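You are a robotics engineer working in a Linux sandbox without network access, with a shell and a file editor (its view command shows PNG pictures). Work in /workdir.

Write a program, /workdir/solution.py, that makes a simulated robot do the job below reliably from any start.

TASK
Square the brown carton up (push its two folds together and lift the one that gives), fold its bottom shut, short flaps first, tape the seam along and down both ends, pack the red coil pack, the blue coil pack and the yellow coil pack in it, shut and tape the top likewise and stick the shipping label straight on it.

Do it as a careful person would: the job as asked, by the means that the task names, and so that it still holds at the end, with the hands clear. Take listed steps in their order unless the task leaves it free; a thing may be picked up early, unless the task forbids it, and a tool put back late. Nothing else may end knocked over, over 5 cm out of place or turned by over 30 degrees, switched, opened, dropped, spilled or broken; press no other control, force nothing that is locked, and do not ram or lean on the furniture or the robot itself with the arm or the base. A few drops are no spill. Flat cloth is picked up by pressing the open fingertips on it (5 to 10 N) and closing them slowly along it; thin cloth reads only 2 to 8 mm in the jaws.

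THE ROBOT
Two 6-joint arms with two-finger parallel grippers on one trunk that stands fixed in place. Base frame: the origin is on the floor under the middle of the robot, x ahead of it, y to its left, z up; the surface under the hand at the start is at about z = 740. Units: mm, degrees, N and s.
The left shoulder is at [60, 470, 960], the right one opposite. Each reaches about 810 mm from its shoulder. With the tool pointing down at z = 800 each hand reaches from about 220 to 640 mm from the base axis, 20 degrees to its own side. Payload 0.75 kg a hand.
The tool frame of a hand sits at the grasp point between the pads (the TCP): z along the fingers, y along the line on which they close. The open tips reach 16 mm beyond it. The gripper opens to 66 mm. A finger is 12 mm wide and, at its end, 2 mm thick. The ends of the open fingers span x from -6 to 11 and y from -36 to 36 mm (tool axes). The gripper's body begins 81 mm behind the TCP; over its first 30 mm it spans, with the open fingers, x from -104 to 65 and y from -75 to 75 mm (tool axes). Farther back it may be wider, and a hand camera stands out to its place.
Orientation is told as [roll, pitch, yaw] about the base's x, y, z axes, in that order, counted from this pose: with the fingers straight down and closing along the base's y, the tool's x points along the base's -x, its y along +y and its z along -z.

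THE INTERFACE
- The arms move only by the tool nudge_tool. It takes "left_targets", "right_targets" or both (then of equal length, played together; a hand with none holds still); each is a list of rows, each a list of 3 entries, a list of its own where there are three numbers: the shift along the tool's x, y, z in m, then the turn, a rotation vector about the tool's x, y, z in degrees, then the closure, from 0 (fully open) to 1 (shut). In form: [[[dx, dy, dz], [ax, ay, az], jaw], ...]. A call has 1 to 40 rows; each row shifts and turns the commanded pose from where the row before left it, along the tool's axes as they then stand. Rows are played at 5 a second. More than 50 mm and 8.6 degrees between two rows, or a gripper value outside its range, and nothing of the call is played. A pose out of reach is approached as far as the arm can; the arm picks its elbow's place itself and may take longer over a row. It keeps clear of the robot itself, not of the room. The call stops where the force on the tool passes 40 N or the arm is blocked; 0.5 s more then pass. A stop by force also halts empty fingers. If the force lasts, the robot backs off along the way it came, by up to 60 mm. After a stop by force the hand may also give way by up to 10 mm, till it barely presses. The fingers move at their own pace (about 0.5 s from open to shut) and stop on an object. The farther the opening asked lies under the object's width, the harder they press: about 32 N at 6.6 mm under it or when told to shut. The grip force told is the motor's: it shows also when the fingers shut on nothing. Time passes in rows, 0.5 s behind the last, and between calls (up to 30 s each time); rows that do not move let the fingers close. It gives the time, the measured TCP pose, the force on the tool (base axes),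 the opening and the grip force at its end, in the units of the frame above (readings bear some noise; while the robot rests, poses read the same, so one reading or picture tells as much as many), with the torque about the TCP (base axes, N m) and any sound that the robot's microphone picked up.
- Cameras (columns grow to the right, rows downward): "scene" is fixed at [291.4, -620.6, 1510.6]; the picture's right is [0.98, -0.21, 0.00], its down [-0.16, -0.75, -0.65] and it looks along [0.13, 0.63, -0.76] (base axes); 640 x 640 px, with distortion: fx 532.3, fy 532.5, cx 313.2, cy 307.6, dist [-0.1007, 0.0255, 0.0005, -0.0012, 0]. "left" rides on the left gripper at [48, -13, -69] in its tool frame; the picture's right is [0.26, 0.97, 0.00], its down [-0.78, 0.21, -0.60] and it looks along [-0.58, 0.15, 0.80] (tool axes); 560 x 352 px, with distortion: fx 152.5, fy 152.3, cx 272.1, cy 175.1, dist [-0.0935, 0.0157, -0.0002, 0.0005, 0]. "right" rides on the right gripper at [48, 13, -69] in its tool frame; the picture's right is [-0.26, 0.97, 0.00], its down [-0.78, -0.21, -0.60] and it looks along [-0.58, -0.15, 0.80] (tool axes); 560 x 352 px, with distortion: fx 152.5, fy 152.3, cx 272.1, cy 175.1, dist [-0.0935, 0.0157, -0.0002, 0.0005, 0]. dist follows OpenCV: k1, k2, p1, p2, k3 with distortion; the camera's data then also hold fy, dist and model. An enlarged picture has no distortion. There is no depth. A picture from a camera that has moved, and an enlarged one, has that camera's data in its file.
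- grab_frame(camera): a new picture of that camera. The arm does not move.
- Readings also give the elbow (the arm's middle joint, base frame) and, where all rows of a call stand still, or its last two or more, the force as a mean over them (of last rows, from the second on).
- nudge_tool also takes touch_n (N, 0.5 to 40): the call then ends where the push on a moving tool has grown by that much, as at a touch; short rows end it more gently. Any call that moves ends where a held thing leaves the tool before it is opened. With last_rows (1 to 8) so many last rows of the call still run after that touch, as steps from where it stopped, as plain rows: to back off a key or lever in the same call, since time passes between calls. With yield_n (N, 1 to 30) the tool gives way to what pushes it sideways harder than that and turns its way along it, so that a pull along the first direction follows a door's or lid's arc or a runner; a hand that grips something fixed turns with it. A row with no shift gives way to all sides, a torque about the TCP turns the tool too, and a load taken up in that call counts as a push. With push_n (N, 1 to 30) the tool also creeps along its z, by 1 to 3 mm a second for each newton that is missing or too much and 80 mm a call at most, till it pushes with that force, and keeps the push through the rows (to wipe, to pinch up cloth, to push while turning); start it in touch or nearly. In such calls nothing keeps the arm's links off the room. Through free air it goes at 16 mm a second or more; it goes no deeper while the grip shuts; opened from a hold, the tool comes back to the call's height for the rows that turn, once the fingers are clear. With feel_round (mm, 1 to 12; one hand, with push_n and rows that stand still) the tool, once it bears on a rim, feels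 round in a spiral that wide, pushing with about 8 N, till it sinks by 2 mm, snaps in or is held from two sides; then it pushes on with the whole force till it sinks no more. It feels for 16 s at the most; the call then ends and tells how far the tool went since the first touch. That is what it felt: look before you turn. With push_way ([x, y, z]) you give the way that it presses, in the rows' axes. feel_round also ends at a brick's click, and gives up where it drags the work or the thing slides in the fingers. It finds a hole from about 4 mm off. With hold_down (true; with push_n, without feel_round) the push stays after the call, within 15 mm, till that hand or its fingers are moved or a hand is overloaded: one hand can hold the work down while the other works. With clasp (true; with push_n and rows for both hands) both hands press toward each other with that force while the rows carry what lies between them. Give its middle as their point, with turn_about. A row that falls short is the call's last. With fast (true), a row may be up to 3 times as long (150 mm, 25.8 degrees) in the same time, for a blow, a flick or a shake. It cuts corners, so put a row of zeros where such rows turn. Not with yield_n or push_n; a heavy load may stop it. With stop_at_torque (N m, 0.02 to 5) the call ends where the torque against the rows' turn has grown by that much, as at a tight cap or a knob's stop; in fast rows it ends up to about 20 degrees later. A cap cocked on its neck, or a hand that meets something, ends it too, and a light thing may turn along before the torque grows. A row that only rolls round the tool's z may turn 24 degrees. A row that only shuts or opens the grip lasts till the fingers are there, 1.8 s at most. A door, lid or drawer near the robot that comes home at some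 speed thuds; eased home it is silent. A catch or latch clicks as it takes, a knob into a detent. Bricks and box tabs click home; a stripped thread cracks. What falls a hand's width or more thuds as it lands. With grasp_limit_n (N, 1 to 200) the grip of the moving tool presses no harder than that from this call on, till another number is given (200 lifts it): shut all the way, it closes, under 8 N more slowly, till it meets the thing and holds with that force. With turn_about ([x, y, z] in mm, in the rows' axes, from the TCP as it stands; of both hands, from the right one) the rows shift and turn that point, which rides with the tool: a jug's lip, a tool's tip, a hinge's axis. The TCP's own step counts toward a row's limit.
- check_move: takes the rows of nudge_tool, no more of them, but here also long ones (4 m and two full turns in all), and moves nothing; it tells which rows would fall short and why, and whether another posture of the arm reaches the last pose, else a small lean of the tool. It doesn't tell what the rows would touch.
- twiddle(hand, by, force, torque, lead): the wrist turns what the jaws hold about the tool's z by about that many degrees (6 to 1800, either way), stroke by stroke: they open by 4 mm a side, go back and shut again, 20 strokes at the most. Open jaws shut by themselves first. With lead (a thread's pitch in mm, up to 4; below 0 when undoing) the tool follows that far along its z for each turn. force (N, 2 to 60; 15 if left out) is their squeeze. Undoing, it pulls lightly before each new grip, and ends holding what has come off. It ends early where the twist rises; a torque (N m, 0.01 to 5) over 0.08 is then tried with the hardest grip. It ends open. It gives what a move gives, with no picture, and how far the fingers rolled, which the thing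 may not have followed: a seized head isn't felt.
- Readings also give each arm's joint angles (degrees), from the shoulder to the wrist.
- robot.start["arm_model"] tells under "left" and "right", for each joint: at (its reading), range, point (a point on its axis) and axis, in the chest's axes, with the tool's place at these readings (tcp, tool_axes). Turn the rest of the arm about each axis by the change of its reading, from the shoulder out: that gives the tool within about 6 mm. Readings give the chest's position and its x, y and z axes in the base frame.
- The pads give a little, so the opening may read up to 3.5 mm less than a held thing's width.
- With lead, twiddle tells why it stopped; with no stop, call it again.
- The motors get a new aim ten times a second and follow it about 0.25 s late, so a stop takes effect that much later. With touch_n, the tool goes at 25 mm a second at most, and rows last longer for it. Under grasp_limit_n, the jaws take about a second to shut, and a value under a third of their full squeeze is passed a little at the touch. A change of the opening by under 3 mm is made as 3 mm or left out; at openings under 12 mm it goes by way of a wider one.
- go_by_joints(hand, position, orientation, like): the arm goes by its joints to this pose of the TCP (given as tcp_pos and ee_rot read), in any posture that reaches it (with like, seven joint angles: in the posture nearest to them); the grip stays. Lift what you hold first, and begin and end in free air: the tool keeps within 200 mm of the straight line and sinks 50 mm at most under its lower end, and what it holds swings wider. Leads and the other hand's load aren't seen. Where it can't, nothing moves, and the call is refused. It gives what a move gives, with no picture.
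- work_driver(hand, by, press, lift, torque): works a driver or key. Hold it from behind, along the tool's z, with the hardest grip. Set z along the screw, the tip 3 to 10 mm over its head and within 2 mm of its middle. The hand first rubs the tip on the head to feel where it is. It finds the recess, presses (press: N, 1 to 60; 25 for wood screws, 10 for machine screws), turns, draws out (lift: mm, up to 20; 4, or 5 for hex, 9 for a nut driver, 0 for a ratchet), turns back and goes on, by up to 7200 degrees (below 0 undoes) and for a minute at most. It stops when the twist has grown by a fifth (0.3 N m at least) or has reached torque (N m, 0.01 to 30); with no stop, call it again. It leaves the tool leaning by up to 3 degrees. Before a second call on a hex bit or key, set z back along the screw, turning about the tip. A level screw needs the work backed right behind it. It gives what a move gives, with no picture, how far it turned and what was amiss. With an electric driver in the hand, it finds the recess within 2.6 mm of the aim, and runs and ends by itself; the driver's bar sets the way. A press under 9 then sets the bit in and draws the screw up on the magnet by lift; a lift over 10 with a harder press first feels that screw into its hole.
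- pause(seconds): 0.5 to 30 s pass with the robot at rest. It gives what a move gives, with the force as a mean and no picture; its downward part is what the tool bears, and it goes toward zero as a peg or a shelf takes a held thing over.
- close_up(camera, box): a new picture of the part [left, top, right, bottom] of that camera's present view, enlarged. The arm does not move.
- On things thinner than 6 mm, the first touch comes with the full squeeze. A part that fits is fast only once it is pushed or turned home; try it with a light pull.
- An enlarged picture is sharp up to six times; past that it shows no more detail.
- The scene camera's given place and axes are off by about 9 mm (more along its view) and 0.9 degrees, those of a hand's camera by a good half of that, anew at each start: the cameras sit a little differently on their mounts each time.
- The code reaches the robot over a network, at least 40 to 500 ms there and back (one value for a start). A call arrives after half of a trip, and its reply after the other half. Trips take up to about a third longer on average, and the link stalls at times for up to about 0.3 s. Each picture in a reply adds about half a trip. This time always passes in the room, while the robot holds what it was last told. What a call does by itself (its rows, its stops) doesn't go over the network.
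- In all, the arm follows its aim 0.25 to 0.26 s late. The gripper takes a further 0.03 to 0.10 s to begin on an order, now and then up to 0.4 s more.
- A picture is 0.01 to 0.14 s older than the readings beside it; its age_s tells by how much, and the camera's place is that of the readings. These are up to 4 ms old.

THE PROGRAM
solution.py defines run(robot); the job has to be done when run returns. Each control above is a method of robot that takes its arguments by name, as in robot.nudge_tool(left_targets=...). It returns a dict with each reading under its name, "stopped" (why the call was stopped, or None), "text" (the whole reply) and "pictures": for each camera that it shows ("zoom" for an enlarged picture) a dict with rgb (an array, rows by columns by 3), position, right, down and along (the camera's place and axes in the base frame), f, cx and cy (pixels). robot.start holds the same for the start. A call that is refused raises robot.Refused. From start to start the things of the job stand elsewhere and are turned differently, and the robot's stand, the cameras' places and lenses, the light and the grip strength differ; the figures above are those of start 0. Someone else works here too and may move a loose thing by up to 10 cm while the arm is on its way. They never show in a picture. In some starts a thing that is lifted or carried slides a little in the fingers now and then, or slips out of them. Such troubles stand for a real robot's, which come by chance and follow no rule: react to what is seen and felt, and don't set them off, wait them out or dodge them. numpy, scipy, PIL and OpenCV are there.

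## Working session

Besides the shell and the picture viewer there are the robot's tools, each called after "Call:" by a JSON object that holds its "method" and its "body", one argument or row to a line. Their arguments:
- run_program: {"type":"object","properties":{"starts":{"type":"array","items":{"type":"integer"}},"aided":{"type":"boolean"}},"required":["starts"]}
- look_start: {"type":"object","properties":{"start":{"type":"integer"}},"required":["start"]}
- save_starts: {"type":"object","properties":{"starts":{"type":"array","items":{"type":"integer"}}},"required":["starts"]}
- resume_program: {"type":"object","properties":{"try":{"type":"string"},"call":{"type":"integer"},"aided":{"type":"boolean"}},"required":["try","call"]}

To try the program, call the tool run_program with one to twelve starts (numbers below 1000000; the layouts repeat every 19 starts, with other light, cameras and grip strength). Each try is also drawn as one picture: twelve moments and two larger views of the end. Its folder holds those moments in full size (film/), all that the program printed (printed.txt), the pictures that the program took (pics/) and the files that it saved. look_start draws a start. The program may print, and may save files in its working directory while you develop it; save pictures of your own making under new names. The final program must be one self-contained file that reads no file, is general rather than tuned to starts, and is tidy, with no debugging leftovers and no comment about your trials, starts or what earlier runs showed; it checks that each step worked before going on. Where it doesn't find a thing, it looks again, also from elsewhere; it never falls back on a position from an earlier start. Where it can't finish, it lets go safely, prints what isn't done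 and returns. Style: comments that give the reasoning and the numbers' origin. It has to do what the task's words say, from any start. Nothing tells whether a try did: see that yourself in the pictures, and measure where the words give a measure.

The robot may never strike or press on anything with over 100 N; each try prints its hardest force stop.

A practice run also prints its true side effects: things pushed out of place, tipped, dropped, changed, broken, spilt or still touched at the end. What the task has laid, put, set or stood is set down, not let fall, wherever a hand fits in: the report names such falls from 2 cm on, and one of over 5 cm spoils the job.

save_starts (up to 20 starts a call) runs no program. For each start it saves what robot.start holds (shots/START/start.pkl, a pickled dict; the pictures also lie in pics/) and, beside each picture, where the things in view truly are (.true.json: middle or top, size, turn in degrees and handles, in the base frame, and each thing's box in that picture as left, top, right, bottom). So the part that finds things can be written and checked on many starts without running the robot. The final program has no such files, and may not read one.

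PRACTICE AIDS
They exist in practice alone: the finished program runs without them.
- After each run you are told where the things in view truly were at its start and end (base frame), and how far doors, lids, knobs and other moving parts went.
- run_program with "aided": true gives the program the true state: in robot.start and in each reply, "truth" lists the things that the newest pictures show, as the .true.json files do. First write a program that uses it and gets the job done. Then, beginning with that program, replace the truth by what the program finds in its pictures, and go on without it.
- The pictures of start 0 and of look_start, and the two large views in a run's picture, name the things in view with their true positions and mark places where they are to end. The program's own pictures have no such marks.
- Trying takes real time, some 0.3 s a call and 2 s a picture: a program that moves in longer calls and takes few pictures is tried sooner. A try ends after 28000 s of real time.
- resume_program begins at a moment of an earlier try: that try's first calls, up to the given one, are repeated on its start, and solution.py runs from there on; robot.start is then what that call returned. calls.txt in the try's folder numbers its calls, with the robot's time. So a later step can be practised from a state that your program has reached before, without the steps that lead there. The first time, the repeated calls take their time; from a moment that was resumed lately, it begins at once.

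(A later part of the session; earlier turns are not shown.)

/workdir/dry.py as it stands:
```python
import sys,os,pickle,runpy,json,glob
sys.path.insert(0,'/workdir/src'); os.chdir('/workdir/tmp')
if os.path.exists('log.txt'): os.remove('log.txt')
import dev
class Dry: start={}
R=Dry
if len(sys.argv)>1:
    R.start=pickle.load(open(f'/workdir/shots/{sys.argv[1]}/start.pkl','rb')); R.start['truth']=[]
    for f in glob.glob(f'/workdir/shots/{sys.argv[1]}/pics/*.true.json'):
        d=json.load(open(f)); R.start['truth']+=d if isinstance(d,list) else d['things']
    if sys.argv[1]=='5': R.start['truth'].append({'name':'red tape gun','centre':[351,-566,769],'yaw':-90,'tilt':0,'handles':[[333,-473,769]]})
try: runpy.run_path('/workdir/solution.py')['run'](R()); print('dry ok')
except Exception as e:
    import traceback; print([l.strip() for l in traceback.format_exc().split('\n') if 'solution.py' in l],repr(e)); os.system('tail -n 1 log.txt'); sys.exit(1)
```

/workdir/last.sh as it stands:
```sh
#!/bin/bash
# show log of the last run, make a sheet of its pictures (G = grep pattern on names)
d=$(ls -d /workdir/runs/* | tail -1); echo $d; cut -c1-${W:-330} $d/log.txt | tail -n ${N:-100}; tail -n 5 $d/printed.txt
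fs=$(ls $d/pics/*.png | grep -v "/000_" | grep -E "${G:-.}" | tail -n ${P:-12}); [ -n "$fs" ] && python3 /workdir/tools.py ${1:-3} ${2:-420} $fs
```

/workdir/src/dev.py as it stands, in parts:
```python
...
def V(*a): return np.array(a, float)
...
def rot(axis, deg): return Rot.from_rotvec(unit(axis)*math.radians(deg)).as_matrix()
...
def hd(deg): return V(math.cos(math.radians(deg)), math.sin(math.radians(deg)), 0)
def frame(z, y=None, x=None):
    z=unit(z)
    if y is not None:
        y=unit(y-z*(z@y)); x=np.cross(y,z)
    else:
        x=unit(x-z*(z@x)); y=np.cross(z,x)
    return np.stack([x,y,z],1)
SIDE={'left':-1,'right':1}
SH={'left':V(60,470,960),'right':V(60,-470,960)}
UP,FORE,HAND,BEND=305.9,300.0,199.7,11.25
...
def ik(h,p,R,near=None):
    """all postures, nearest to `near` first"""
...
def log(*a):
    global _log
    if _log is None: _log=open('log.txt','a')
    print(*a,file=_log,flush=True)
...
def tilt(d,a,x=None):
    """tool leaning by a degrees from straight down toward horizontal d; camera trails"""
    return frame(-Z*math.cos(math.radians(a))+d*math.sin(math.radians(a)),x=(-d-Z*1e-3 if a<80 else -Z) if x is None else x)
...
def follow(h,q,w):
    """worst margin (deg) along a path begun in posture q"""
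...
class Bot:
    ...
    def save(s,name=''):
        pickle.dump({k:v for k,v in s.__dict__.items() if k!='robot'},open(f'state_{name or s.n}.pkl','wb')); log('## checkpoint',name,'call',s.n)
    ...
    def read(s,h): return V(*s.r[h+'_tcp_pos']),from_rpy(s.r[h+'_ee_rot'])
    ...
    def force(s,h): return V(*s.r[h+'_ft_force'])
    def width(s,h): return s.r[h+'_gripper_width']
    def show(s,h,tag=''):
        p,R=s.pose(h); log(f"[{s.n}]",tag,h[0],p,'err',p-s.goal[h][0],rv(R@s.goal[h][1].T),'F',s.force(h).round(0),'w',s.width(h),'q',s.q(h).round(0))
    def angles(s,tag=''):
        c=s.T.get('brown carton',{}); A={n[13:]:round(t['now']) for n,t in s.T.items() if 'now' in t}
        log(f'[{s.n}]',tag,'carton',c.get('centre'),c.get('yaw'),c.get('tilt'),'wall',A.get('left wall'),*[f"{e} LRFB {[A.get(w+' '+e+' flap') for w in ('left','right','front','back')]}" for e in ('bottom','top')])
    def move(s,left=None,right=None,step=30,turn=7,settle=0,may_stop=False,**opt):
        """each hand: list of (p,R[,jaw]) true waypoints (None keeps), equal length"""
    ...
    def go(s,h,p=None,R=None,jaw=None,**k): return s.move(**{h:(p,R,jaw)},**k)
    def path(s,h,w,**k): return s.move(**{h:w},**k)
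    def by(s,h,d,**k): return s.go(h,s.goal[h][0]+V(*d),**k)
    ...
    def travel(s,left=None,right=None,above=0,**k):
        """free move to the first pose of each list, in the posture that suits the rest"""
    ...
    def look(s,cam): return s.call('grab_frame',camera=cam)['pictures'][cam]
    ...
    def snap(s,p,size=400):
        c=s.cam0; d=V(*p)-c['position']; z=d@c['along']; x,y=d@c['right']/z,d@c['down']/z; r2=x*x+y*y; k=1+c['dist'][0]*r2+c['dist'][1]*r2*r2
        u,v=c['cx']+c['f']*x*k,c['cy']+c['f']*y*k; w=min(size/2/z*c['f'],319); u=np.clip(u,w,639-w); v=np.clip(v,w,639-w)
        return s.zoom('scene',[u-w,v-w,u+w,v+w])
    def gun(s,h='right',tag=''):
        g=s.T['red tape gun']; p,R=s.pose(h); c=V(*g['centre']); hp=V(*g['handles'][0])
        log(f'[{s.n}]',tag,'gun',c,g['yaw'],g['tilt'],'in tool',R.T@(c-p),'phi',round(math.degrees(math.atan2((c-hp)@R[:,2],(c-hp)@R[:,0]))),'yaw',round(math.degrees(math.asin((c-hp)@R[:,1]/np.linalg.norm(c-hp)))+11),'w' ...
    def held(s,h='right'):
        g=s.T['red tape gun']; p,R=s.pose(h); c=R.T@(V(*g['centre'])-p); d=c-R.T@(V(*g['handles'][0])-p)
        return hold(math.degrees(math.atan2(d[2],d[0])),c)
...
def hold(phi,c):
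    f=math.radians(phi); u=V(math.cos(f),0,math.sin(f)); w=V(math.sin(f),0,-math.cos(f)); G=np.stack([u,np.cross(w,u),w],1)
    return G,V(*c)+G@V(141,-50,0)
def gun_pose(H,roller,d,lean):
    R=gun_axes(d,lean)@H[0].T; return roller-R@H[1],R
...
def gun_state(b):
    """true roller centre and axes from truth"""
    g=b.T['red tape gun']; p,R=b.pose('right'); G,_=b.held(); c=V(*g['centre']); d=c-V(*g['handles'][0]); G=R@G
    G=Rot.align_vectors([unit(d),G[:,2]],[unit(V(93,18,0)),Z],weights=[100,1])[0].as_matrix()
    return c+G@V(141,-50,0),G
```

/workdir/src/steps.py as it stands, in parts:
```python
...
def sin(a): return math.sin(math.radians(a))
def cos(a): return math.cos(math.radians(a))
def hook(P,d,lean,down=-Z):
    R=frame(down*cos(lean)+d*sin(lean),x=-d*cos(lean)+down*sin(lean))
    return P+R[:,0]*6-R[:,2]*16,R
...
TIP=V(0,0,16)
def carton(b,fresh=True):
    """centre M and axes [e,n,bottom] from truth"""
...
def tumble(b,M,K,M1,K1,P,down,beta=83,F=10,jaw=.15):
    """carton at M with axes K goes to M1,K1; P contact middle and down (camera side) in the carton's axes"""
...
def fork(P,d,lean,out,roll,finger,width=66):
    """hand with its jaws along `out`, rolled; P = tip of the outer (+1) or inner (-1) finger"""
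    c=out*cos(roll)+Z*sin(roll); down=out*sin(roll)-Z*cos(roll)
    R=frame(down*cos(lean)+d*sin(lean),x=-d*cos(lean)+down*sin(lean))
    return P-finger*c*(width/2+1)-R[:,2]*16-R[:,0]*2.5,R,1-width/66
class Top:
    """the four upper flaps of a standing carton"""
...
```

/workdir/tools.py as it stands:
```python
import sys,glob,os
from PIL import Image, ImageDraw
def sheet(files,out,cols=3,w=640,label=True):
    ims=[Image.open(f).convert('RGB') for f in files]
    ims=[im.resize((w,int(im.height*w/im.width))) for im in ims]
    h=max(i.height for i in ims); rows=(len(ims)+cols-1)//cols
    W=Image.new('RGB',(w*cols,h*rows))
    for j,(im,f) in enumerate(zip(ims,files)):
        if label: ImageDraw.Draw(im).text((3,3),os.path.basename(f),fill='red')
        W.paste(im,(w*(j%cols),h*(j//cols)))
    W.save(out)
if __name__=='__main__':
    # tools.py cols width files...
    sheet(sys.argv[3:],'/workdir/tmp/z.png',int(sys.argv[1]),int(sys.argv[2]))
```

View /workdir/tmp/z.png

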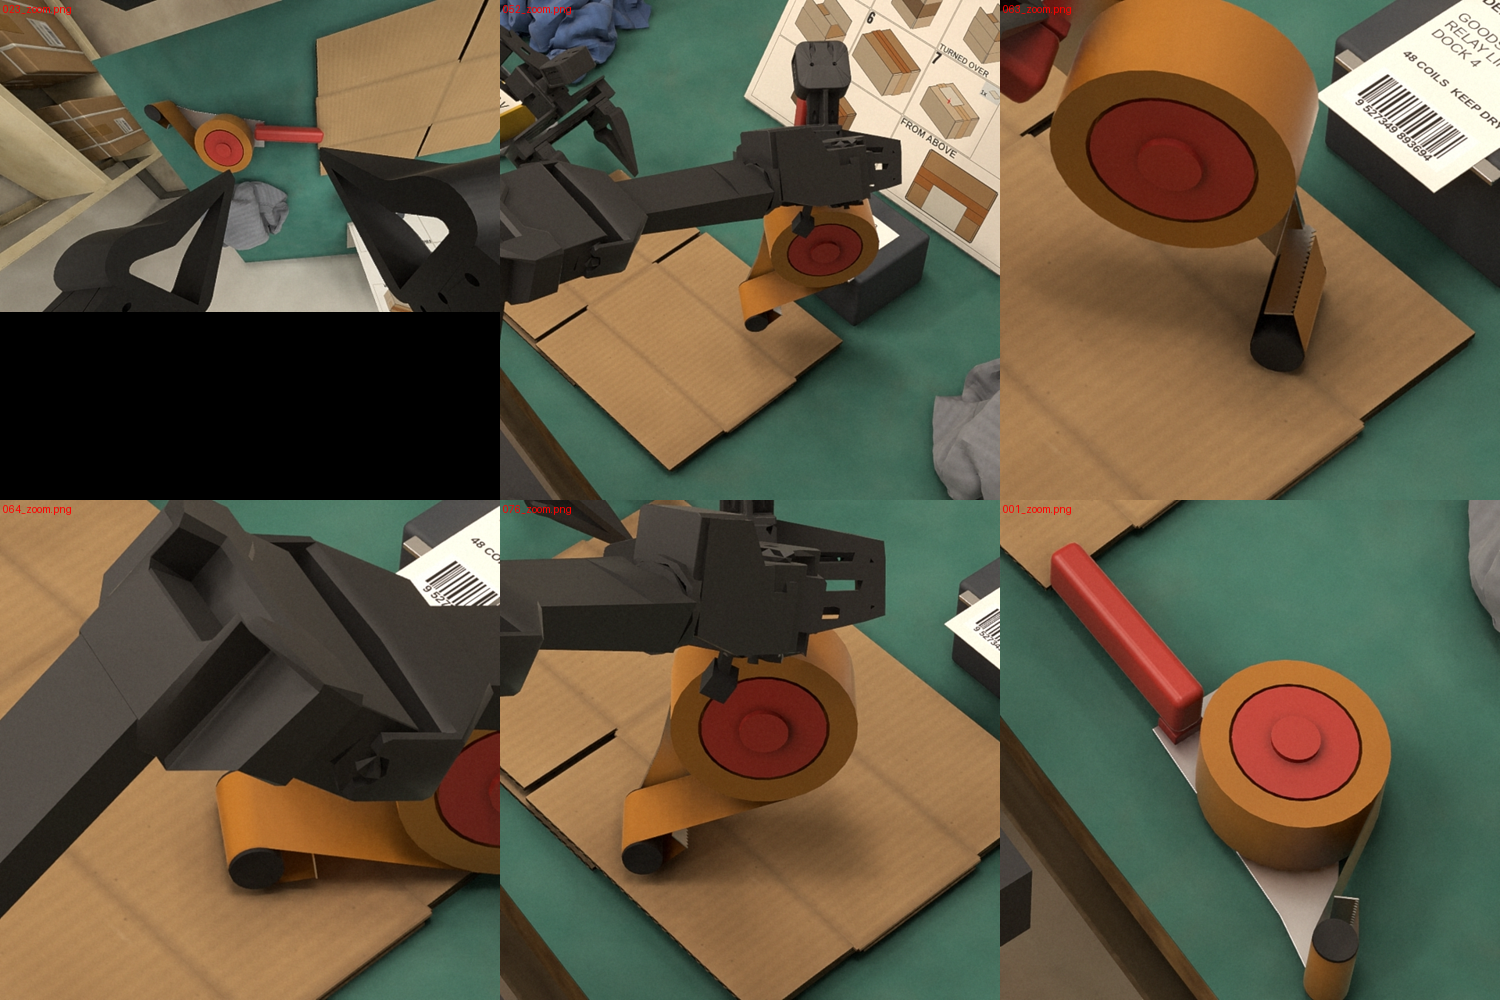

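```bash
cd /workdir
cat >> src/steps.py <<'E'
def take_gun(b):
    g=b.T['red tape gun']; u=hd(g['yaw']); v=np.cross(Z,u); P=V(*g['centre'])-u*72-v*18; P[2]=777; b.extra['gun home']=(P,u)
    R=frame(-Z,x=u); b.travel(right=[(P+Z*110,R,.1),(P,R),(P+Z*280,R)],above=1010)
    b.go('right',P+Z*30); b.go('right',P,step=8,settle=1); b.go('right',jaw=1,settle=4); b.gun(tag='grip')
    b.load['right']=(2.5,V(0,0,12)); b.go('right',P+Z*60+u*10,step=12); b.gun(tag='60')
    b.go('right',P+Z*170+u*50,step=15); b.gun(tag='170'); b.load['right']=(4.5,V(0,0,110))
    b.go('right',P+Z*270+u*70,step=15); b.gun(tag='270')
E
cat > solution.py <<'E'
import sys; sys.path.insert(0,'/workdir/src')
from steps import *
def run(robot):
    b=Bot(robot,'/workdir/runs/042_start5/state_shut.pkl'); M,K=b.extra['pose']
    K1=rot(Z,11)@K; tumble(b,M,K,V(320,-215,866),K1,V(0,0,20),-Z,F=9); M,K=carton(b)
    b.by('left',V(-20,60,80)); b.by('right',V(0,-60,100)); b.look('scene'); b.save('moved')
    take_gun(b); P,u=b.extra['gun home']; b.snap(b.goal['right'][0]-Z*80,500)
    for a in (10,20,30,0): b.go('right',R=tilt(u,a,x=u),settle=2); b.gun(tag=f'tilt {a}')
    b.snap(b.goal['right'][0]-Z*80,500); b.look('right'); b.save('gun')
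E
python3 dry.py
```

```text
## checkpoint moved call 101
["try: runpy.run_path('/workdir/solution.py')['run'](R()); print('dry ok')", 'File "/workdir/solution.py", line 7, in run'] KeyError('red tape gun')
```

```bash
cd /workdir && python3 - <<'E'
s=open('/workdir/src/steps.py').read()
s=s.replace("""def take_gun(b):
""","""def take_gun(b):
    b.travel(right=(V(340,-470,960),frame(-Z,x=-Y),.1),above=1010); b.look('right'); b.T.setdefault('red tape gun',{'centre':[351,-566,769],'yaw':-90,'tilt':0,'handles':[[333,-473,769]]})
""").replace("b.travel(right=[(P+Z*110,R,.1),(P,R),(P+Z*280,R)],above=1010)\n","b.go('right',P+Z*110,R)\n")
open('/workdir/src/steps.py','w').write(s)
E
python3 dry.py
```

```text
dry ok
```

Call:
{"method": "resume_program", "body": {
  "try": "042_start5",
  "call": 86,
  "aided": true
}}

```text
start 5: the program ran to its end; ended at 336 s after 32 calls; force stops 0; side effects: order gun is still touched; picture: runs/043_start5/film.png
truly, at the start (base frame, mm): brown carton middle [412.0, -144.0, 742.0], turned -83.0 degrees; red coil pack middle [423.0, 302.0, 766.0], turned -88.0 degrees; brown carton inside top [368.0, -150.0, 819.0], turned -83.0 degrees; blue coil pack middle [425.0, 214.0, 766.0], turned -90.0 degrees; yellow coil pack middle [426.0, 126.0, 766.0], turned -87.0 degrees; shipping label middle [619.0, -307.0, 815.0], turned -84.0 degrees; grey pack tray middle [425.0, 214.0, 747.0], turned -89.0 degrees; brown carton front bottom flap middle [324.0, -156.0, 742.0], turned to 0.0 degrees (shut 90.0, open 0.0); brown carton left bottom flap middle [324.0, -121.0, 749.0], turned to 0.0 degrees (shut 90.0, open 0.0); brown carton left wall middle [408.0, -110.0, 749.0], turned to 2.0 degrees (shut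 90.0, open 0.0); brown carton back bottom flap middle [344.0, -305.0, 751.0], turned to 0.2 degrees (shut 90.0, open 0.0); brown carton back wall middle [432.0, -293.0, 751.0], turned to 178.0 degrees (shut 90.0, open 0.0); blue work shirt middle [625.0, 288.0, 784.0], its own corners (two of the hem, then the upper outer ends) [[533.0, 280.0, 743.0], [636.0, 306.0, 742.0], [545.0, 164.0, 752.0], [558.0, 347.0, 741.0]], the middle of its top edge [734.0, 257.0, 745.0], 12% lying open; brown carton right wall middle [436.0, -328.0, 744.0], turned to 2.0 degrees (shut 90.0, open 0.0); brown carton left top flap middle [492.0, -99.0, 749.0], turned to 0.0 degrees (shut 90.0, open 0.0); brown carton front top flap middle [501.0, -133.0, 742.0], turned to 0.0 degrees (shut 90.0, open 0.0)
truly, at the end (base frame, mm): brown carton middle [244.0, -225.0, 866.0], turned -80.0 degrees; red coil pack middle [423.0, 302.0, 766.0], turned -88.0 degrees; brown carton inside top [320.0, -213.0, 911.0], turned -80.0 degrees; blue coil pack middle [425.0, 214.0, 766.0], turned -90.0 degrees; yellow coil pack middle [426.0, 126.0, 766.0], turned -87.0 degrees; shipping label middle [619.0, -307.0, 815.0], turned -84.0 degrees; red tape gun middle [348.0, -579.0, 964.0], turned -79.0 degrees; brown carton left bottom flap middle [308.0, -139.0, 915.0], turned to 86.9 degrees (shut 90.0, open 0.0); brown carton left wall middle [301.0, -102.0, 866.0], turned to 90.4 degrees (shut 90.0, open 0.0); brown carton front bottom flap middle [266.0, -222.0, 948.0], turned to 35.5 degrees (shut 90.0, open 0.0); brown carton back bottom flap middle [369.0, -203.0, 944.0], turned to 44.5 degrees (shut 90.0, open 0.0); brown carton left top flap middle [301.0, -102.0, 782.0], turned to -0.0 degrees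 (shut 90.0, open 0.0); brown carton back wall middle [395.0, -199.0, 866.0], turned to 89.6 degrees (shut 90.0, open 0.0); brown carton right wall middle [338.0, -322.0, 866.0], turned to 90.4 degrees (shut 90.0, open 0.0); brown carton right bottom flap middle [332.0, -285.0, 916.0], turned to 86.0 degrees (shut 90.0, open 0.0); brown carton front top flap middle [245.0, -225.0, 778.0], turned to 1.4 degrees (shut 90.0, open 0.0)
truly, parts that move: brown carton front bottom flap turns from 90 (shut) to 0 (open) degrees: 0 at the start, -1.5 to 65.9 on the way, 35.5 at the end; brown carton left bottom flap turns from 90 (shut) to 0 (open) degrees: 0 at the start, 0 to 105.1 on the way, 86.9 at the end; brown carton left wall turns from 90 (shut) to 0 (open) degrees: 2 at the start, 2 to 91.3 on the way, 90.4 at the end; brown carton back bottom flap turns from 90 (shut) to 0 (open) degrees: 0.2 at the start, -0.7 to 80.3 on the way, 44.5 at the end; brown carton back wall turns from 90 (shut) to 0 (open) degrees: 178 at the start, 88.7 to 178 on the way, 89.6 at the end; brown carton right wall turns from 90 (shut) to 0 (open) degrees: 2 at the start, 2 to 91.3 on the way, 90.4 at the end; brown carton left top flap turns from 90 (shut) to 0 (open) degrees: 0 at the start, 0 to 0 on the way, -0 at the end; brown carton front top flap turns from 90 (shut) to 0 (open) degrees: 0 at the start, 0 to 4.8 on the way, 1.4 at the end
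```

```bash
cd /workdir && W=190 G="zoom|right" P=3 ./last.sh 3 450
```

```text
/workdir/runs/043_start5
resumed /workdir/runs/042_start5/state_shut.pkl 86
[89]  l [391.8  12.8 887.6] err [ 2.4 -0.4 -3. ] [0.3 0.2 0.2] F [-9. 19.  2.] w 56.7 q [ 38.  40. 102. -64. -62.  34.]
[89]  r [ 384.7 -246.9  891.1] err [0.9 1.1 0.5] [ 0.6  0.3 -0.4] F [ -5. -12.   3.] w 56.4 q [   4.   30.  127.   93.   82. -156.]
[96] turned carton [246.0, -228.0, 899.0] -81.0 89 wall 90 bottom LRFB [87, 86, 36, 44] top LRFB [0, 0, 5, 0]
[97]  l [302.6 -87.8 894.6] err [ 4.7 -1.5  8.1] [-0.4 -1.1  0.2] F [-10.  28.   9.] w 56.4 q [ 60.  39. 104. -26. -49.  15.]
[97]  r [ 341.5 -345.6  890.5] err [-0.6 -1.9  4. ] [ 0.9  0.3 -0.8] F [ -5. -13.  13.] w 56.4 q [ -13.   31.  127.   67.   93. -159.]
carton [ 319.6 -212.2  866.1] e [ 17. -99.   0.] bottom [ -0.   0. 100.] 5 res 0.8
## checkpoint moved call 102
[108] grip gun [ 349. -566.  769.] -88.0 0 in tool [ 75.5 -17.8   4.8] phi -1 yaw -1 w 21.8 F [-0.  0.  7.] err [-2.2  3.3 -1.9]
[109] 60 gun [ 347. -576.  810.] -90.0 16 in tool [ 74.8 -15.3  25.7] phi 15 yaw 1 w 21.8 F [ -1.   1. -14.] err [-1.5  2.4 -0.3]
[110] 170 gun [ 346. -597.  881.] -90.0 51 in tool [ 54.4 -15.2  64. ] phi 50 yaw 0 w 21.6 F [  1.   1. -12.] err [-2.5  0.3 -1.2]
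[111] 270 gun [ 346. -616.  981.] -89.0 53 in tool [ 53.  -15.4  65.9] phi 52 yaw 1 w 21.6 F [  3.   0. -12.] err [-3.3  0.   0.5]
[113] tilt 10 gun [ 348. -619.  985.] -88.0 53 in tool [ 42.8 -15.3  73. ] phi 61 yaw 0 w 21.8 F [11. -3.  1.] err [-1.6 -1.   2.8]
[114] tilt 20 gun [ 348. -621.  986.] -88.0 52 in tool [ 31.1 -15.9  79.6] phi 72 yaw 0 w 21.6 F [12. -1.  0.] err [-2.1 -1.1  3.4]
[115] tilt 30 gun [ 349. -621.  986.] -88.0 55 in tool [ 15.9 -16.1  84.1] phi 84 yaw 0 w 21.6 F [ 6. -2.  1.] err [-1.7 -1.9  4.1]
[116] tilt 0 gun [ 348. -578.  964.] -79.0 85 in tool [ 15.4 -15.5  83.3] phi 84 yaw 0 w 21.6 F [-10.   5. -10.] err [-1.6 -0.1  0.3]
## checkpoint gun call 118
```

View /workdir/tmp/z.png

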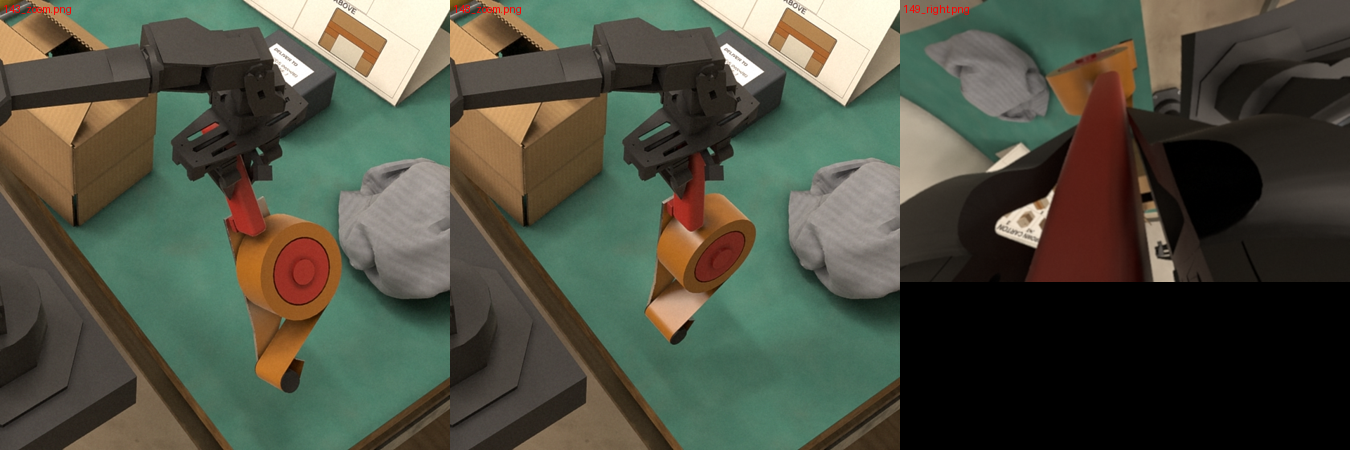

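```bash
cd /workdir
cat > solution.py <<'E'
import sys; sys.path.insert(0,'/workdir/src')
from steps import *
def run(robot):
    b=Bot(robot,'/workdir/runs/043_start5/state_gun.pkl'); M,K=b.extra['pose']; t=Top(M,K); e,f,O=t.e,t.f,t.O+4*Z
    L=lambda s,z,w=66: fork(O+e*s+Z*(z+6),e,50,f,0,0,w)
    b.travel(left=[L(-75,85),L(-75,0)],above=1010)
    b.push['left']=(-Z*12,TIP); b.go('left',*L(-75,0),step=8,settle=2); b.angles('flat'); b.show('left')
    H=b.held(); b.load['right']=(4.5,H[1]+H[0]@V(-115,55,0)); G=lambda s,z,lean: gun_pose(H,O+e*s+Z*z,e,lean)
    def st(tag):
        r,A=gun_state(b); r=r-O; log(f'[{b.n}]',tag,'roller',V(r@e,r@f,r[2]),'lean',round(math.degrees(math.atan2(A[:,0]@e,-A[2,0]))),'roll',round(math.degrees(math.asin(A[2,2]))),'F',b.force('right').round(0),'w',b.width('right'),'phi',round(math.degrees(math.atan2(*b.held()[0][[2,0],0]))))
        b.angles()
    b.travel(right=[G(100,120,-50),G(-20,12,-50),G(126,12,-58),G(126,-50,-58)],above=1080)
    b.go('right',*G(-20,35,-50)); b.look('scene'); st('above'); b.save('ready')
    b.push['right']=(-Z*8,H[1]); b.go('right',*G(-20,12,-50),step=5,settle=3); st('down')
    b.go('right',*G(40,12,-50),step=6); b.look('scene'); st('40'); b.snap(O,300)
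    b.go('right',*G(105,12,-55),step=6); b.look('scene'); st('105'); b.snap(O+e*50,300)
    b.push['right']=(-Z*3-e*3,H[1]); b.path('right',[G(114+12*sin(a),12*cos(a),-58) for a in (0,30,60,90)],step=4)
    b.push['right']=(-e*4,H[1]); b.go('right',*G(126,-50,-58),step=5); b.look('scene'); st('wall'); b.snap(O+e*100,300); b.save('wall')
    log({k:v for k,v in b.T.items() if 'tape' in k})
E
python3 dry.py
```

```text
!! no posture right [(-9, array([-22.2,   3.6,  69. ,  52.2, 130.3, 172.9])), (-30, array([ -22.2,    3.6,   69. , -127.8, -130.3,   -7.1]))]
["try: runpy.run_path('/workdir/solution.py')['run'](R()); print('dry ok')", 'File "/workdir/solution.py", line 12, in run'] RuntimeError('posture')
```

```bash
cd /workdir && cat > tmp/reach.py <<'E'
import sys; sys.path.insert(0,'/workdir/src')
from steps import *
def Hof(phi,grip=-72):
    G,_=hold(phi,(0,0,0)); return G,V(2,0,10)+G@V(141-grip,-32,0)
def path(H,O,d):
    G=lambda s,z,l: gun_pose(H,O+d*s+Z*z,d,l)
    return [G(-140,-50,-3),G(-126,-50,-3),G(-126,0,-3),G(-100,12,-15),G(0,12,-35),G(114,12,-55),G(126,0,-58),G(126,-50,-58),G(130,-55,-45)]
def score(H,O,d):
    w=path(H,O,d); c=[follow('right',q,w) for q in ik('right',*w[0])]
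    far=max(np.linalg.norm(p-R[:,2]*HAND-SH['right']) for p,R in w)
    return min(max(c,default=-99),(604-far)/2)
for phi in (55,70,90):
  H=Hof(phi)
  for top in (921,850):
    print('phi',phi,'top',top)
    for h in (-150,-120,-90,-60,60,90,120,135,150,180):
        row=[score(H,V(x,y,top),hd(h)) for x in (320,380,440) for y in (-50,-100,-150,-200,-250)]
        if max(row)>0: print('%5d'%h,' | '.join(' '.join('%3d'%v if v>-5 else '  .' for v in row[i:i+5]) for i in (0,5,10)))
E
python3 tmp/reach.py
```

```text
phi 55 top 921
  120   .   .   .   .  11 |   .   .   .   .  16 |   .   .   .   .  14
  135   .   .   5  20  21 |   .   .  10  26  27 |   .   .  13  28  28
  150   4  26  27  27  26 |  11  25  28  28  26 |   .   4  11  17  20
  180   .   9  19  23  19 |   .   .   .   4  10 |   .   .   .   .   .
phi 55 top 850
  120   .   .   .   0  17 |   .   .   .   1  23 |   .   .   .   0  24
  135   .   .  15  24  24 |   .   .  20  25  26 |   .   .  22  27  26
  150  13  26  26  25  24 |  21  27  27  26  24 |  13  23  27  26  24
  180  16  23  22  19  16 |   .   6  16  18  14 |   .   .   .   .   4
phi 70 top 921
  135   .   .   .   3   8 |   .   .   .   9  14 |   .   .   .  11  16
  150   .   1  14  16  17 |   .   2  11  18  23 |   .   .   .   .   1
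  180   .   .   2  12  19 |   .   .   .   .   . |   .   .   .   .   .
phi 70 top 850
  120   .   .   .   .   0 |   .   .   .   .   3 |   .   .   .   .   0
  135   .   .   .  10  16 |   .   .   .  17  21 |   .   .   .  21  27
  150   .  11  21  24  25 |   .  19  28  28  28 |   .   0   9  16  21
  180   .  11  23  25  23 |   .   .   1  10  18 |   .   .   .   .   .
phi 90 top 921
  150   .   .   .  -2   2 |   .   .   .   .   0 |   .   .   .   .   .
  180   .   .   .   .   4 |   .   .   .   .   . |   .   .   .   .   .
phi 90 top 850
 -150   .   .   .   3   . |   .   .   .   .   . |   .   .   .   .   .
  135   .   .   .   .  -2 |   .   .   .   .   2 |   .   .   .   .   6
  150   .   .  -1   6  10 |   .   .   3  12  16 |   .   .   .   .   .
  180   .   .   2  15  24 |   .   .   .   .   3 |   .   .   .   .   .
```

```bash
cd /workdir
cat >> src/steps.py <<'E'
def swivel(b,M,K,M1,yaw,lean=55):
    e=Top(M,K).e; a0=math.degrees(math.atan2(e[1],e[0]))
    def hands(t,gap=0,up=0):
        e=hd(a0+(yaw-a0)*t); return {h:hook(M+(M1-M)*t+e*s*(114+gap)+Z*(up-20),-s*e,lean)+(0,) for h,s in SIDE.items()}
    def moves(P,**k): b.move(**{h:[hands(*p)[h] for p in P] for h in SIDE},**k)
    b.travel(**{h:[hands(*p)[h] for p in [(0,30,30),(0,),(.5,),(1,),(1,30,30)]] for h in SIDE},above=1010)
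    moves([(0,10),(0,-1)],step=8); moves([(t,-1) for t in np.linspace(0,1,8)],step=10,turn=3); moves([(1,25,10),(1,40,110)])
    b.extra['pose']=(M1,rot(Z,yaw-a0)@K)
E
cat > solution.py <<'E'
import sys; sys.path.insert(0,'/workdir/src')
from steps import *
def run(robot):
    b=Bot(robot,'/workdir/runs/043_start5/state_moved.pkl'); M,K=b.extra['pose']
    swivel(b,M,K,V(350,-150,866),-30); M,K=carton(b); t=Top(M,K); e,f,O=t.e,t.f,t.O+4*Z
    L=lambda s,z,w=66: fork(O+e*s+Z*(z+6),e,50,f,0,0,w)
    b.travel(left=[L(-65,85),L(-65,0)],above=1010)
    b.push['left']=(-Z*15,TIP); b.go('left',*L(-65,0),step=8,settle=2); b.angles('flat'); b.show('left'); b.snap(O,350)
    take_gun(b); b.look('right')
    H=b.held() if type(robot).__name__!='Dry' else hold(52,(53,-15.4,66)); b.load['right']=(4.5,H[1]+H[0]@V(-115,55,0)); d=-e; G=lambda s,z,lean: gun_pose(H,O+d*s+Z*z,d,lean)
    def st(tag):
        b.look('scene'); r,A=gun_state(b); r=r-O; log(f'[{b.n}]',tag,'roller',V(r@d,r@f,r[2]),'lean',round(math.degrees(math.atan2(A[:,0]@d,-A[2,0]))),'roll',round(math.degrees(math.asin(A[2,2]))),'F',b.force('right').round(0),'w',b.width('right'),'phi',round(math.degrees(math.atan2(*b.held()[0][[2,0],0]))))
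        b.angles()
    b.travel(right=[G(-180,-20,-3),G(-126,-50,-3),G(-126,0,-3),G(0,12,-35),G(126,12,-58),G(126,-50,-58)],above=1080)
    b.go('right',*G(-145,-50,-3)); st('before'); b.save('ready')
    b.push['right']=(d*3,H[1]); b.go('right',*G(-126,-50,-3),step=4,settle=3); st('touch')
    b.go('right',*G(-126,-5,-3),step=4); st('up'); b.snap(O-d*110,300)
    b.push['right']=(-Z*6+d*2,H[1]); b.path('right',[G(-114-12*cos(a),12*sin(a),-3-a/8) for a in (0,30,60,90)],step=4); st('corner')
    b.go('right',*G(-40,12,-25),step=6); st('-40'); b.snap(O-d*70,300); b.save('top')
    log({k:v for k,v in b.T.items() if 'tape' in k})
E
python3 dry.py
```

```text
!! ik trouble right 3 5 [ 494.5 -233.4  935.3] [  15.3   63.    30.4   43.8  122.7 -122.5] [  15.    64.9   21.9   47.   127.6 -117. ]
["try: runpy.run_path('/workdir/solution.py')['run'](R()); print('dry ok')", 'File "/workdir/solution.py", line 5, in run'] RuntimeError('ik')
```

```bash
cd /workdir && sed -i 's/-s\*e,lean)+(0,) for h/-s*e,45-12*s)+(0,) for h/' src/steps.py && python3 dry.py
```

```text
dry ok
```

Call:
{"method": "resume_program", "body": {
  "try": "043_start5",
  "call": 102,
  "aided": true
}}

```text
start 5: the program crashed; ended at 331 s after 7 calls; force stops 1, the hardest at 45 N; side effects: order carton is still touched; order carton back bottom is still touched; order carton front bottom is still touched; picture: runs/044_start5/film.png
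truly, at the start (base frame, mm): brown carton middle [412.0, -144.0, 742.0], turned -83.0 degrees; red coil pack middle [423.0, 302.0, 766.0], turned -88.0 degrees; brown carton inside top [368.0, -150.0, 819.0], turned -83.0 degrees; blue coil pack middle [425.0, 214.0, 766.0], turned -90.0 degrees; yellow coil pack middle [426.0, 126.0, 766.0], turned -87.0 degrees; shipping label middle [619.0, -307.0, 815.0], turned -84.0 degrees; grey pack tray middle [425.0, 214.0, 747.0], turned -89.0 degrees; brown carton front bottom flap middle [324.0, -156.0, 742.0], turned to 0.0 degrees (shut 90.0, open 0.0); brown carton left bottom flap middle [324.0, -121.0, 749.0], turned to 0.0 degrees (shut 90.0, open 0.0); brown carton left wall middle [408.0, -110.0, 749.0], turned to 2.0 degrees (shut 90.0, open 0.0); brown carton back bottom flap middle [344.0, -305.0, 751.0], turned to 0.2 degrees (shut 90.0, open 0.0); brown carton back wall middle [432.0, -293.0, 751.0], turned to 178.0 degrees (shut 90.0, open 0.0); blue work shirt middle [625.0, 288.0, 784.0], its own corners (two of the hem, then the upper outer ends) [[533.0, 280.0, 743.0], [636.0, 306.0, 742.0], [545.0, 164.0, 752.0], [558.0, 347.0, 741.0]], the middle of its top edge [734.0, 257.0, 745.0], 12% lying open; brown carton right wall middle [436.0, -328.0, 744.0], turned to 2.0 degrees (shut 90.0, open 0.0); brown carton left top flap middle [492.0, -99.0, 749.0], turned to 0.0 degrees (shut 90.0, open 0.0); brown carton front top flap middle [501.0, -133.0, 742.0], turned to 0.0 degrees (shut 90.0, open 0.0)
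truly, at the end (base frame, mm): brown carton middle [256.0, -275.0, 865.0], turned -43.0 degrees; red coil pack middle [423.0, 302.0, 766.0], turned -88.0 degrees; brown carton inside top [308.0, -219.0, 910.0], turned -43.0 degrees; blue coil pack middle [425.0, 214.0, 766.0], turned -90.0 degrees; yellow coil pack middle [426.0, 126.0, 766.0], turned -87.0 degrees; shipping label middle [619.0, -307.0, 815.0], turned -84.0 degrees; brown carton left bottom flap middle [254.0, -168.0, 913.0], turned to 89.7 degrees (shut 90.0, open 0.0); brown carton back bottom flap middle [339.0, -184.0, 941.0], turned to 50.1 degrees (shut 90.0, open 0.0); brown carton left wall middle [226.0, -142.0, 866.0], turned to 90.3 degrees (shut 90.0, open 0.0); brown carton back wall middle [360.0, -162.0, 866.0], turned to 89.7 degrees (shut 90.0, open 0.0); brown carton front bottom flap middle [282.0, -248.0, 918.0], turned to 87.0 degrees (shut 90.0, open 0.0); brown carton right bottom flap middle [361.0, -269.0, 913.0], turned to 89.5 degrees (shut 90.0, open 0.0); brown carton right wall middle [390.0, -294.0, 866.0], turned to 90.3 degrees (shut 90.0, open 0.0); brown carton left top flap middle [226.0, -142.0, 781.0], turned to -0.0 degrees (shut 90.0, open 0.0); brown carton back top flap middle [360.0, -161.0, 778.0], turned to -0.3 degrees (shut 90.0, open 0.0); brown carton front top flap middle [262.0, -269.0, 777.0], turned to 11.9 degrees (shut 90.0, open 0.0)
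truly, parts that move: brown carton front bottom flap turns from 90 (shut) to 0 (open) degrees: 0 at the start, 0 to 87 on the way, 87 at the end; brown carton left bottom flap turns from 90 (shut) to 0 (open) degrees: 0 at the start, 0 to 89.7 on the way, 89.7 at the end; brown carton left wall turns from 90 (shut) to 0 (open) degrees: 2 at the start, 2 to 90.4 on the way, 90.3 at the end; brown carton back bottom flap turns from 90 (shut) to 0 (open) degrees: 0.2 at the start, 0.2 to 50.4 on the way, 50.1 at the end; brown carton back wall turns from 90 (shut) to 0 (open) degrees: 178 at the start, 89.6 to 178 on the way, 89.7 at the end; brown carton right wall turns from 90 (shut) to 0 (open) degrees: 2 at the start, 2 to 90.4 on the way, 90.3 at the end; brown carton left top flap turns from 90 (shut) to 0 (open) degrees: 0 at the start, 0 to 0 on the way, -0 at the end; brown carton front top flap turns from 90 (shut) to 0 (open) degrees: 0 at the start, 0 to 11.9 on the way, 11.9 at the end
Traceback (most recent call last):
  File "solution.py", line 8, in run
    b.push['left']=(-Z*15,TIP); b.go('left',*L(-65,0),step=8,settle=2); b.angles('flat'); b.show('left'); b.snap(O,350)
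                                ~~~~^^^^^^^^^^^^^^^^^^^^^^^^^^^^^^^^^^
  File "/workdir/src/dev.py", line 159, in go
    def go(s,h,p=None,R=None,jaw=None,**k): return s.move(**{h:(p,R,jaw)},**k)
                                                   ~~~~~~^^^^^^^^^^^^^^^^^^^^^
  File "/workdir/src/dev.py", line 157, in move
    if not may_stop: raise RuntimeError('stopped')
                     ^^^^^^^^^^^^^^^^^^^^^^^^^^^^^
RuntimeError: stopped
```

```bash
cd /workdir && W=190 G="zoom" P=3 ./last.sh 3 450
```

```text
/workdir/runs/044_start5
resumed /workdir/runs/043_start5/state_moved.pkl 102
carton [ 316.8 -199.2  866.1] e [ 75. -66.  -0.] bottom [  0.   0. 100.] 5 res 0.8
[109] note: stopped in row 8 (left hand): the force on the tool passed its limit at 45 N (the readings are from after the stop); the commanded pose is now the measured one
                                                   ~~~~~~^^^^^^^^^^^^^^^^^^^^^
  File "/workdir/src/dev.py", line 157, in move
    if not may_stop: raise RuntimeError('stopped')
                     ^^^^^^^^^^^^^^^^^^^^^^^^^^^^^
RuntimeError: stopped
```

View /workdir/tmp/z.png

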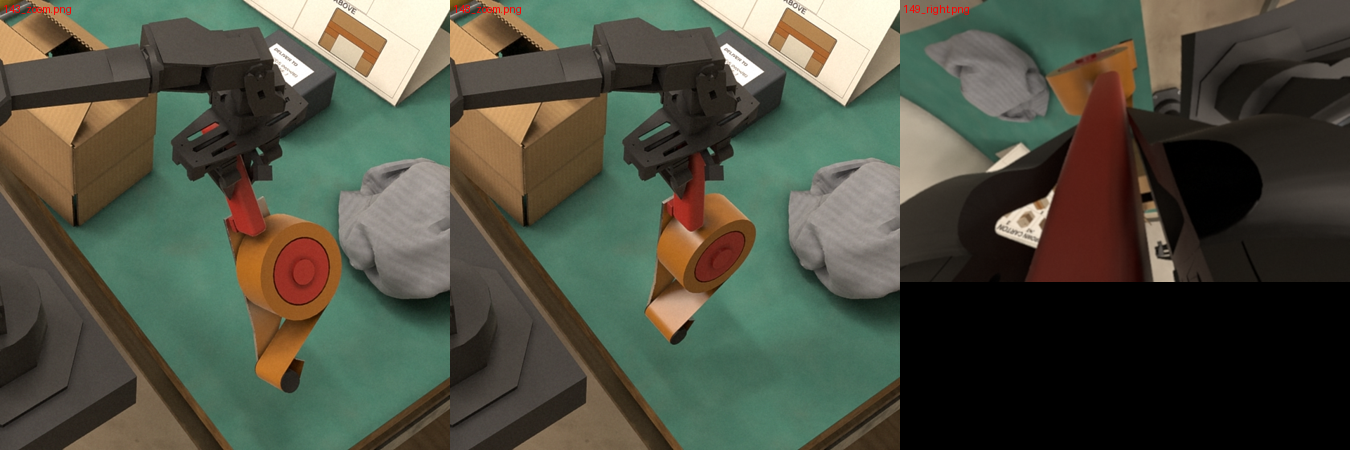

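```bash
cd /workdir && cat > film.sh <<'E'
#!/bin/bash
# film.sh first last [x0 y0 x1 y1]: cropped film frames of the last run -> tmp/z.png
python3 - "$@" <<'P'
import sys,glob
from PIL import Image,ImageDraw
d=sorted(glob.glob('/workdir/runs/*'))[-1]; a=[int(v) for v in sys.argv[1:]]; fs=sorted(glob.glob(d+'/film/*.png'))[a[0]:a[1]+1]; box=a[2:] or [200,70,460,330]
w=400; h=w*(box[3]-box[1])//(box[2]-box[0]); n=min(3,len(fs)); o=Image.new('RGB',(w*n,h*((len(fs)+2)//3)))
for i,f in enumerate(fs):
    im=Image.open(f).convert('RGB').crop(box).resize((w,h),Image.LANCZOS); ImageDraw.Draw(im).text((2,2),f.split('/')[-1],fill='red'); o.paste(im,(w*(i%3),h*(i//3)))
o.save('/workdir/tmp/z.png')
P
E
chmod +x film.sh; ./film.sh 6 11; tail -8 runs/044_start5/calls.txt
```

```text
102 311.1 s grab_frame
103 316.3 s nudge_tool
104 318.4 s nudge_tool
105 323.4 s nudge_tool
106 325.0 s nudge_tool
107 325.1 s grab_frame
108 329.2 s nudge_tool
109 331.4 s nudge_tool
```

View /workdir/tmp/z.png

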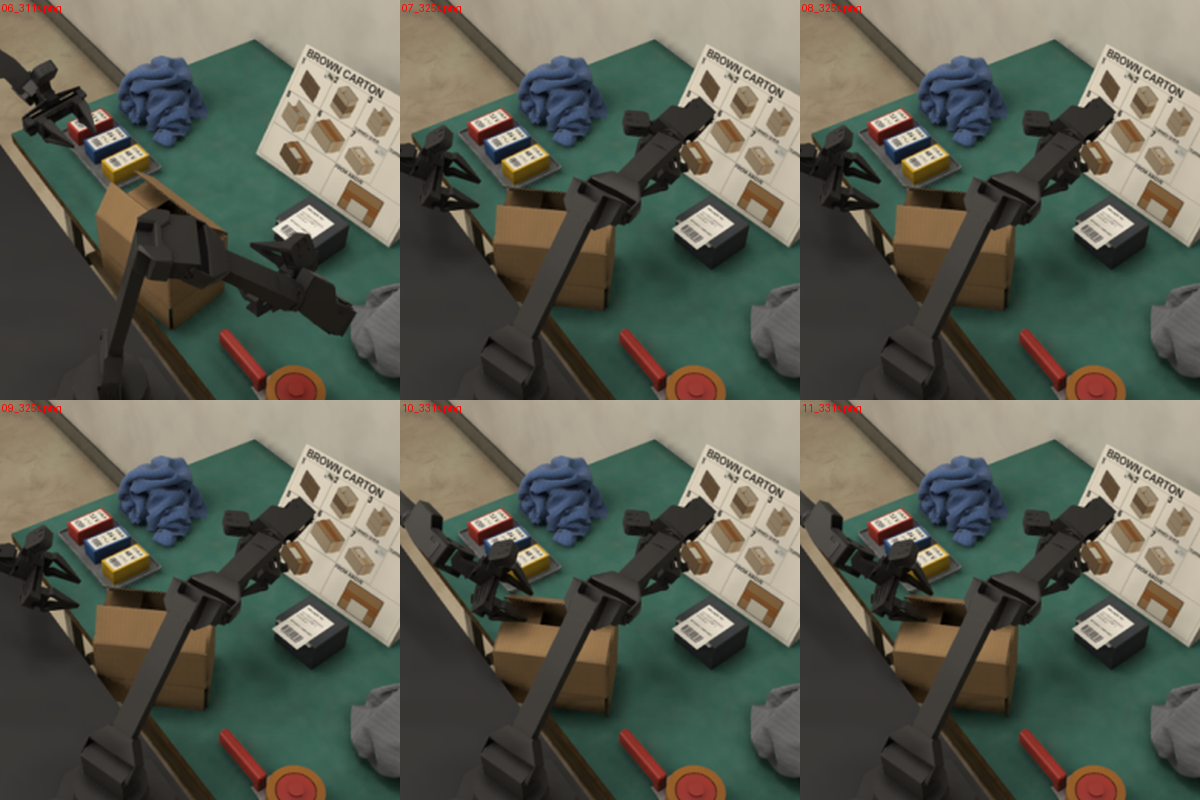

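```bash
cd /workdir && python3 - <<'E'
s=open('/workdir/src/steps.py').read()
s=s.replace("-s*e,45-12*s)+(0,)","-s*e,55-22*s)+(0,)")
s=s.replace("""    moves([(0,10),(0,-1)],step=8); moves([(t,-1) for t in np.linspace(0,1,8)],step=10,turn=3); moves([(1,25,10),(1,40,110)])
""","""    moves([(0,10),(0,0)],step=8)
    for t in np.linspace(0,1,4):
        for h,s in SIDE.items(): b.push[h]=(-s*hd(a0+(yaw-a0)*t)*8,TIP)
        moves([(t,)],step=10,turn=3,settle=2*(t==0))
    b.push.clear(); moves([(1,5)],settle=2); moves([(1,25,10),(1,40,110)])
""")
open('/workdir/src/steps.py','w').write(s)
s=open('/workdir/solution.py').read()
s=s.replace("""    b.push['left']=(-Z*15,TIP); b.go('left',*L(-65,0),step=8,settle=2);""","""    b.go('left',*L(-65,40),step=6); b.angles('40'); b.show('left'); b.push['left']=(-Z*4,TIP); b.go('left',*L(-65,5),step=6); b.angles('5')
    b.push['left']=(-Z*15,TIP); b.go('left',*L(-65,0),step=8,settle=4);""").replace("V(350,-150,866),-30","V(360,-160,866),-33")
open('/workdir/solution.py','w').write(s)
E
python3 dry.py
```

```text
dry ok
```

Call:
{"method": "resume_program", "body": {
  "try": "043_start5",
  "call": 102,
  "aided": true
}}

```text
start 5: the program crashed; ended at 331 s after 10 calls; force stops 1, the hardest at 40 N; side effects: order carton left is still touched; order carton right is still touched; picture: runs/045_start5/film.png
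truly, at the start (base frame, mm): brown carton middle [412.0, -144.0, 742.0], turned -83.0 degrees; red coil pack middle [423.0, 302.0, 766.0], turned -88.0 degrees; brown carton inside top [368.0, -150.0, 819.0], turned -83.0 degrees; blue coil pack middle [425.0, 214.0, 766.0], turned -90.0 degrees; yellow coil pack middle [426.0, 126.0, 766.0], turned -87.0 degrees; shipping label middle [619.0, -307.0, 815.0], turned -84.0 degrees; grey pack tray middle [425.0, 214.0, 747.0], turned -89.0 degrees; brown carton front bottom flap middle [324.0, -156.0, 742.0], turned to 0.0 degrees (shut 90.0, open 0.0); brown carton left bottom flap middle [324.0, -121.0, 749.0], turned to 0.0 degrees (shut 90.0, open 0.0); brown carton left wall middle [408.0, -110.0, 749.0], turned to 2.0 degrees (shut 90.0, open 0.0); brown carton back bottom flap middle [344.0, -305.0, 751.0], turned to 0.2 degrees (shut 90.0, open 0.0); brown carton back wall middle [432.0, -293.0, 751.0], turned to 178.0 degrees (shut 90.0, open 0.0); blue work shirt middle [625.0, 288.0, 784.0], its own corners (two of the hem, then the upper outer ends) [[533.0, 280.0, 743.0], [636.0, 306.0, 742.0], [545.0, 164.0, 752.0], [558.0, 347.0, 741.0]], the middle of its top edge [734.0, 257.0, 745.0], 12% lying open; brown carton right wall middle [436.0, -328.0, 744.0], turned to 2.0 degrees (shut 90.0, open 0.0); brown carton left top flap middle [492.0, -99.0, 749.0], turned to 0.0 degrees (shut 90.0, open 0.0); brown carton front top flap middle [501.0, -133.0, 742.0], turned to 0.0 degrees (shut 90.0, open 0.0)
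truly, at the end (base frame, mm): brown carton middle [351.0, -256.0, 891.0], turned -31.0 degrees; red coil pack middle [423.0, 302.0, 766.0], turned -88.0 degrees; blue coil pack middle [425.0, 214.0, 766.0], turned -90.0 degrees; yellow coil pack middle [426.0, 126.0, 766.0], turned -87.0 degrees; shipping label middle [619.0, -307.0, 815.0], turned -84.0 degrees; brown carton right wall middle [485.0, -247.0, 860.0], turned to 87.6 degrees (shut 90.0, open 0.0); brown carton left wall middle [301.0, -137.0, 923.0], turned to 87.6 degrees (shut 90.0, open 0.0); brown carton left bottom flap middle [343.0, -164.0, 958.0], turned to 88.2 degrees (shut 90.0, open 0.0); brown carton right bottom flap middle [466.0, -235.0, 917.0], turned to 88.5 degrees (shut 90.0, open 0.0); brown carton right top flap middle [465.0, -235.0, 778.0], turned to -0.0 degrees (shut 90.0, open 0.0); brown carton left top flap middle [281.0, -124.0, 841.0], turned to -0.0 degrees (shut 90.0, open 0.0); brown carton back wall middle [435.0, -128.0, 891.0], turned to 92.4 degrees (shut 90.0, open 0.0); brown carton back bottom flap middle [440.0, -163.0, 966.0], turned to 44.4 degrees (shut 90.0, open 0.0); brown carton front bottom flap middle [381.0, -252.0, 971.0], turned to 32.2 degrees (shut 90.0, open 0.0); brown carton front top flap middle [331.0, -241.0, 806.0], turned to 2.1 degrees (shut 90.0, open 0.0); label feeder middle [644.0, -305.0, 777.0], turned -84.0 degrees
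truly, parts that move: brown carton front bottom flap turns from 90 (shut) to 0 (open) degrees: 0 at the start, 0 to 35.5 on the way, 32.2 at the end; brown carton left bottom flap turns from 90 (shut) to 0 (open) degrees: 0 at the start, 0 to 88.2 on the way, 88.2 at the end; brown carton left wall turns from 90 (shut) to 0 (open) degrees: 2 at the start, 2 to 90.4 on the way, 87.6 at the end; brown carton back bottom flap turns from 90 (shut) to 0 (open) degrees: 0.2 at the start, 0.2 to 44.5 on the way, 44.4 at the end; brown carton back wall turns from 90 (shut) to 0 (open) degrees: 178 at the start, 89.6 to 178 on the way, 92.4 at the end; brown carton right wall turns from 90 (shut) to 0 (open) degrees: 2 at the start, 2 to 90.4 on the way, 87.6 at the end; brown carton left top flap turns from 90 (shut) to 0 (open) degrees: 0 at the start, 0 to 0 on the way, -0 at the end; brown carton front top flap turns from 90 (shut) to 0 (open) degrees: 0 at the start, 0 to 2.1 on the way, 2.1 at the end
Traceback (most recent call last):
  File "solution.py", line 7, in run
    b.travel(left=[L(-65,85),L(-65,0)],above=1010)
    ~~~~~~~~^^^^^^^^^^^^^^^^^^^^^^^^^^^^^^^^^^^^^^
  File "/workdir/src/dev.py", line 189, in travel
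    r=s.move(**out,step=45,turn=9,**k)
  File "/workdir/src/dev.py", line 157, in move
    if not may_stop: raise RuntimeError('stopped')
                     ^^^^^^^^^^^^^^^^^^^^^^^^^^^^^
RuntimeError: stopped
```

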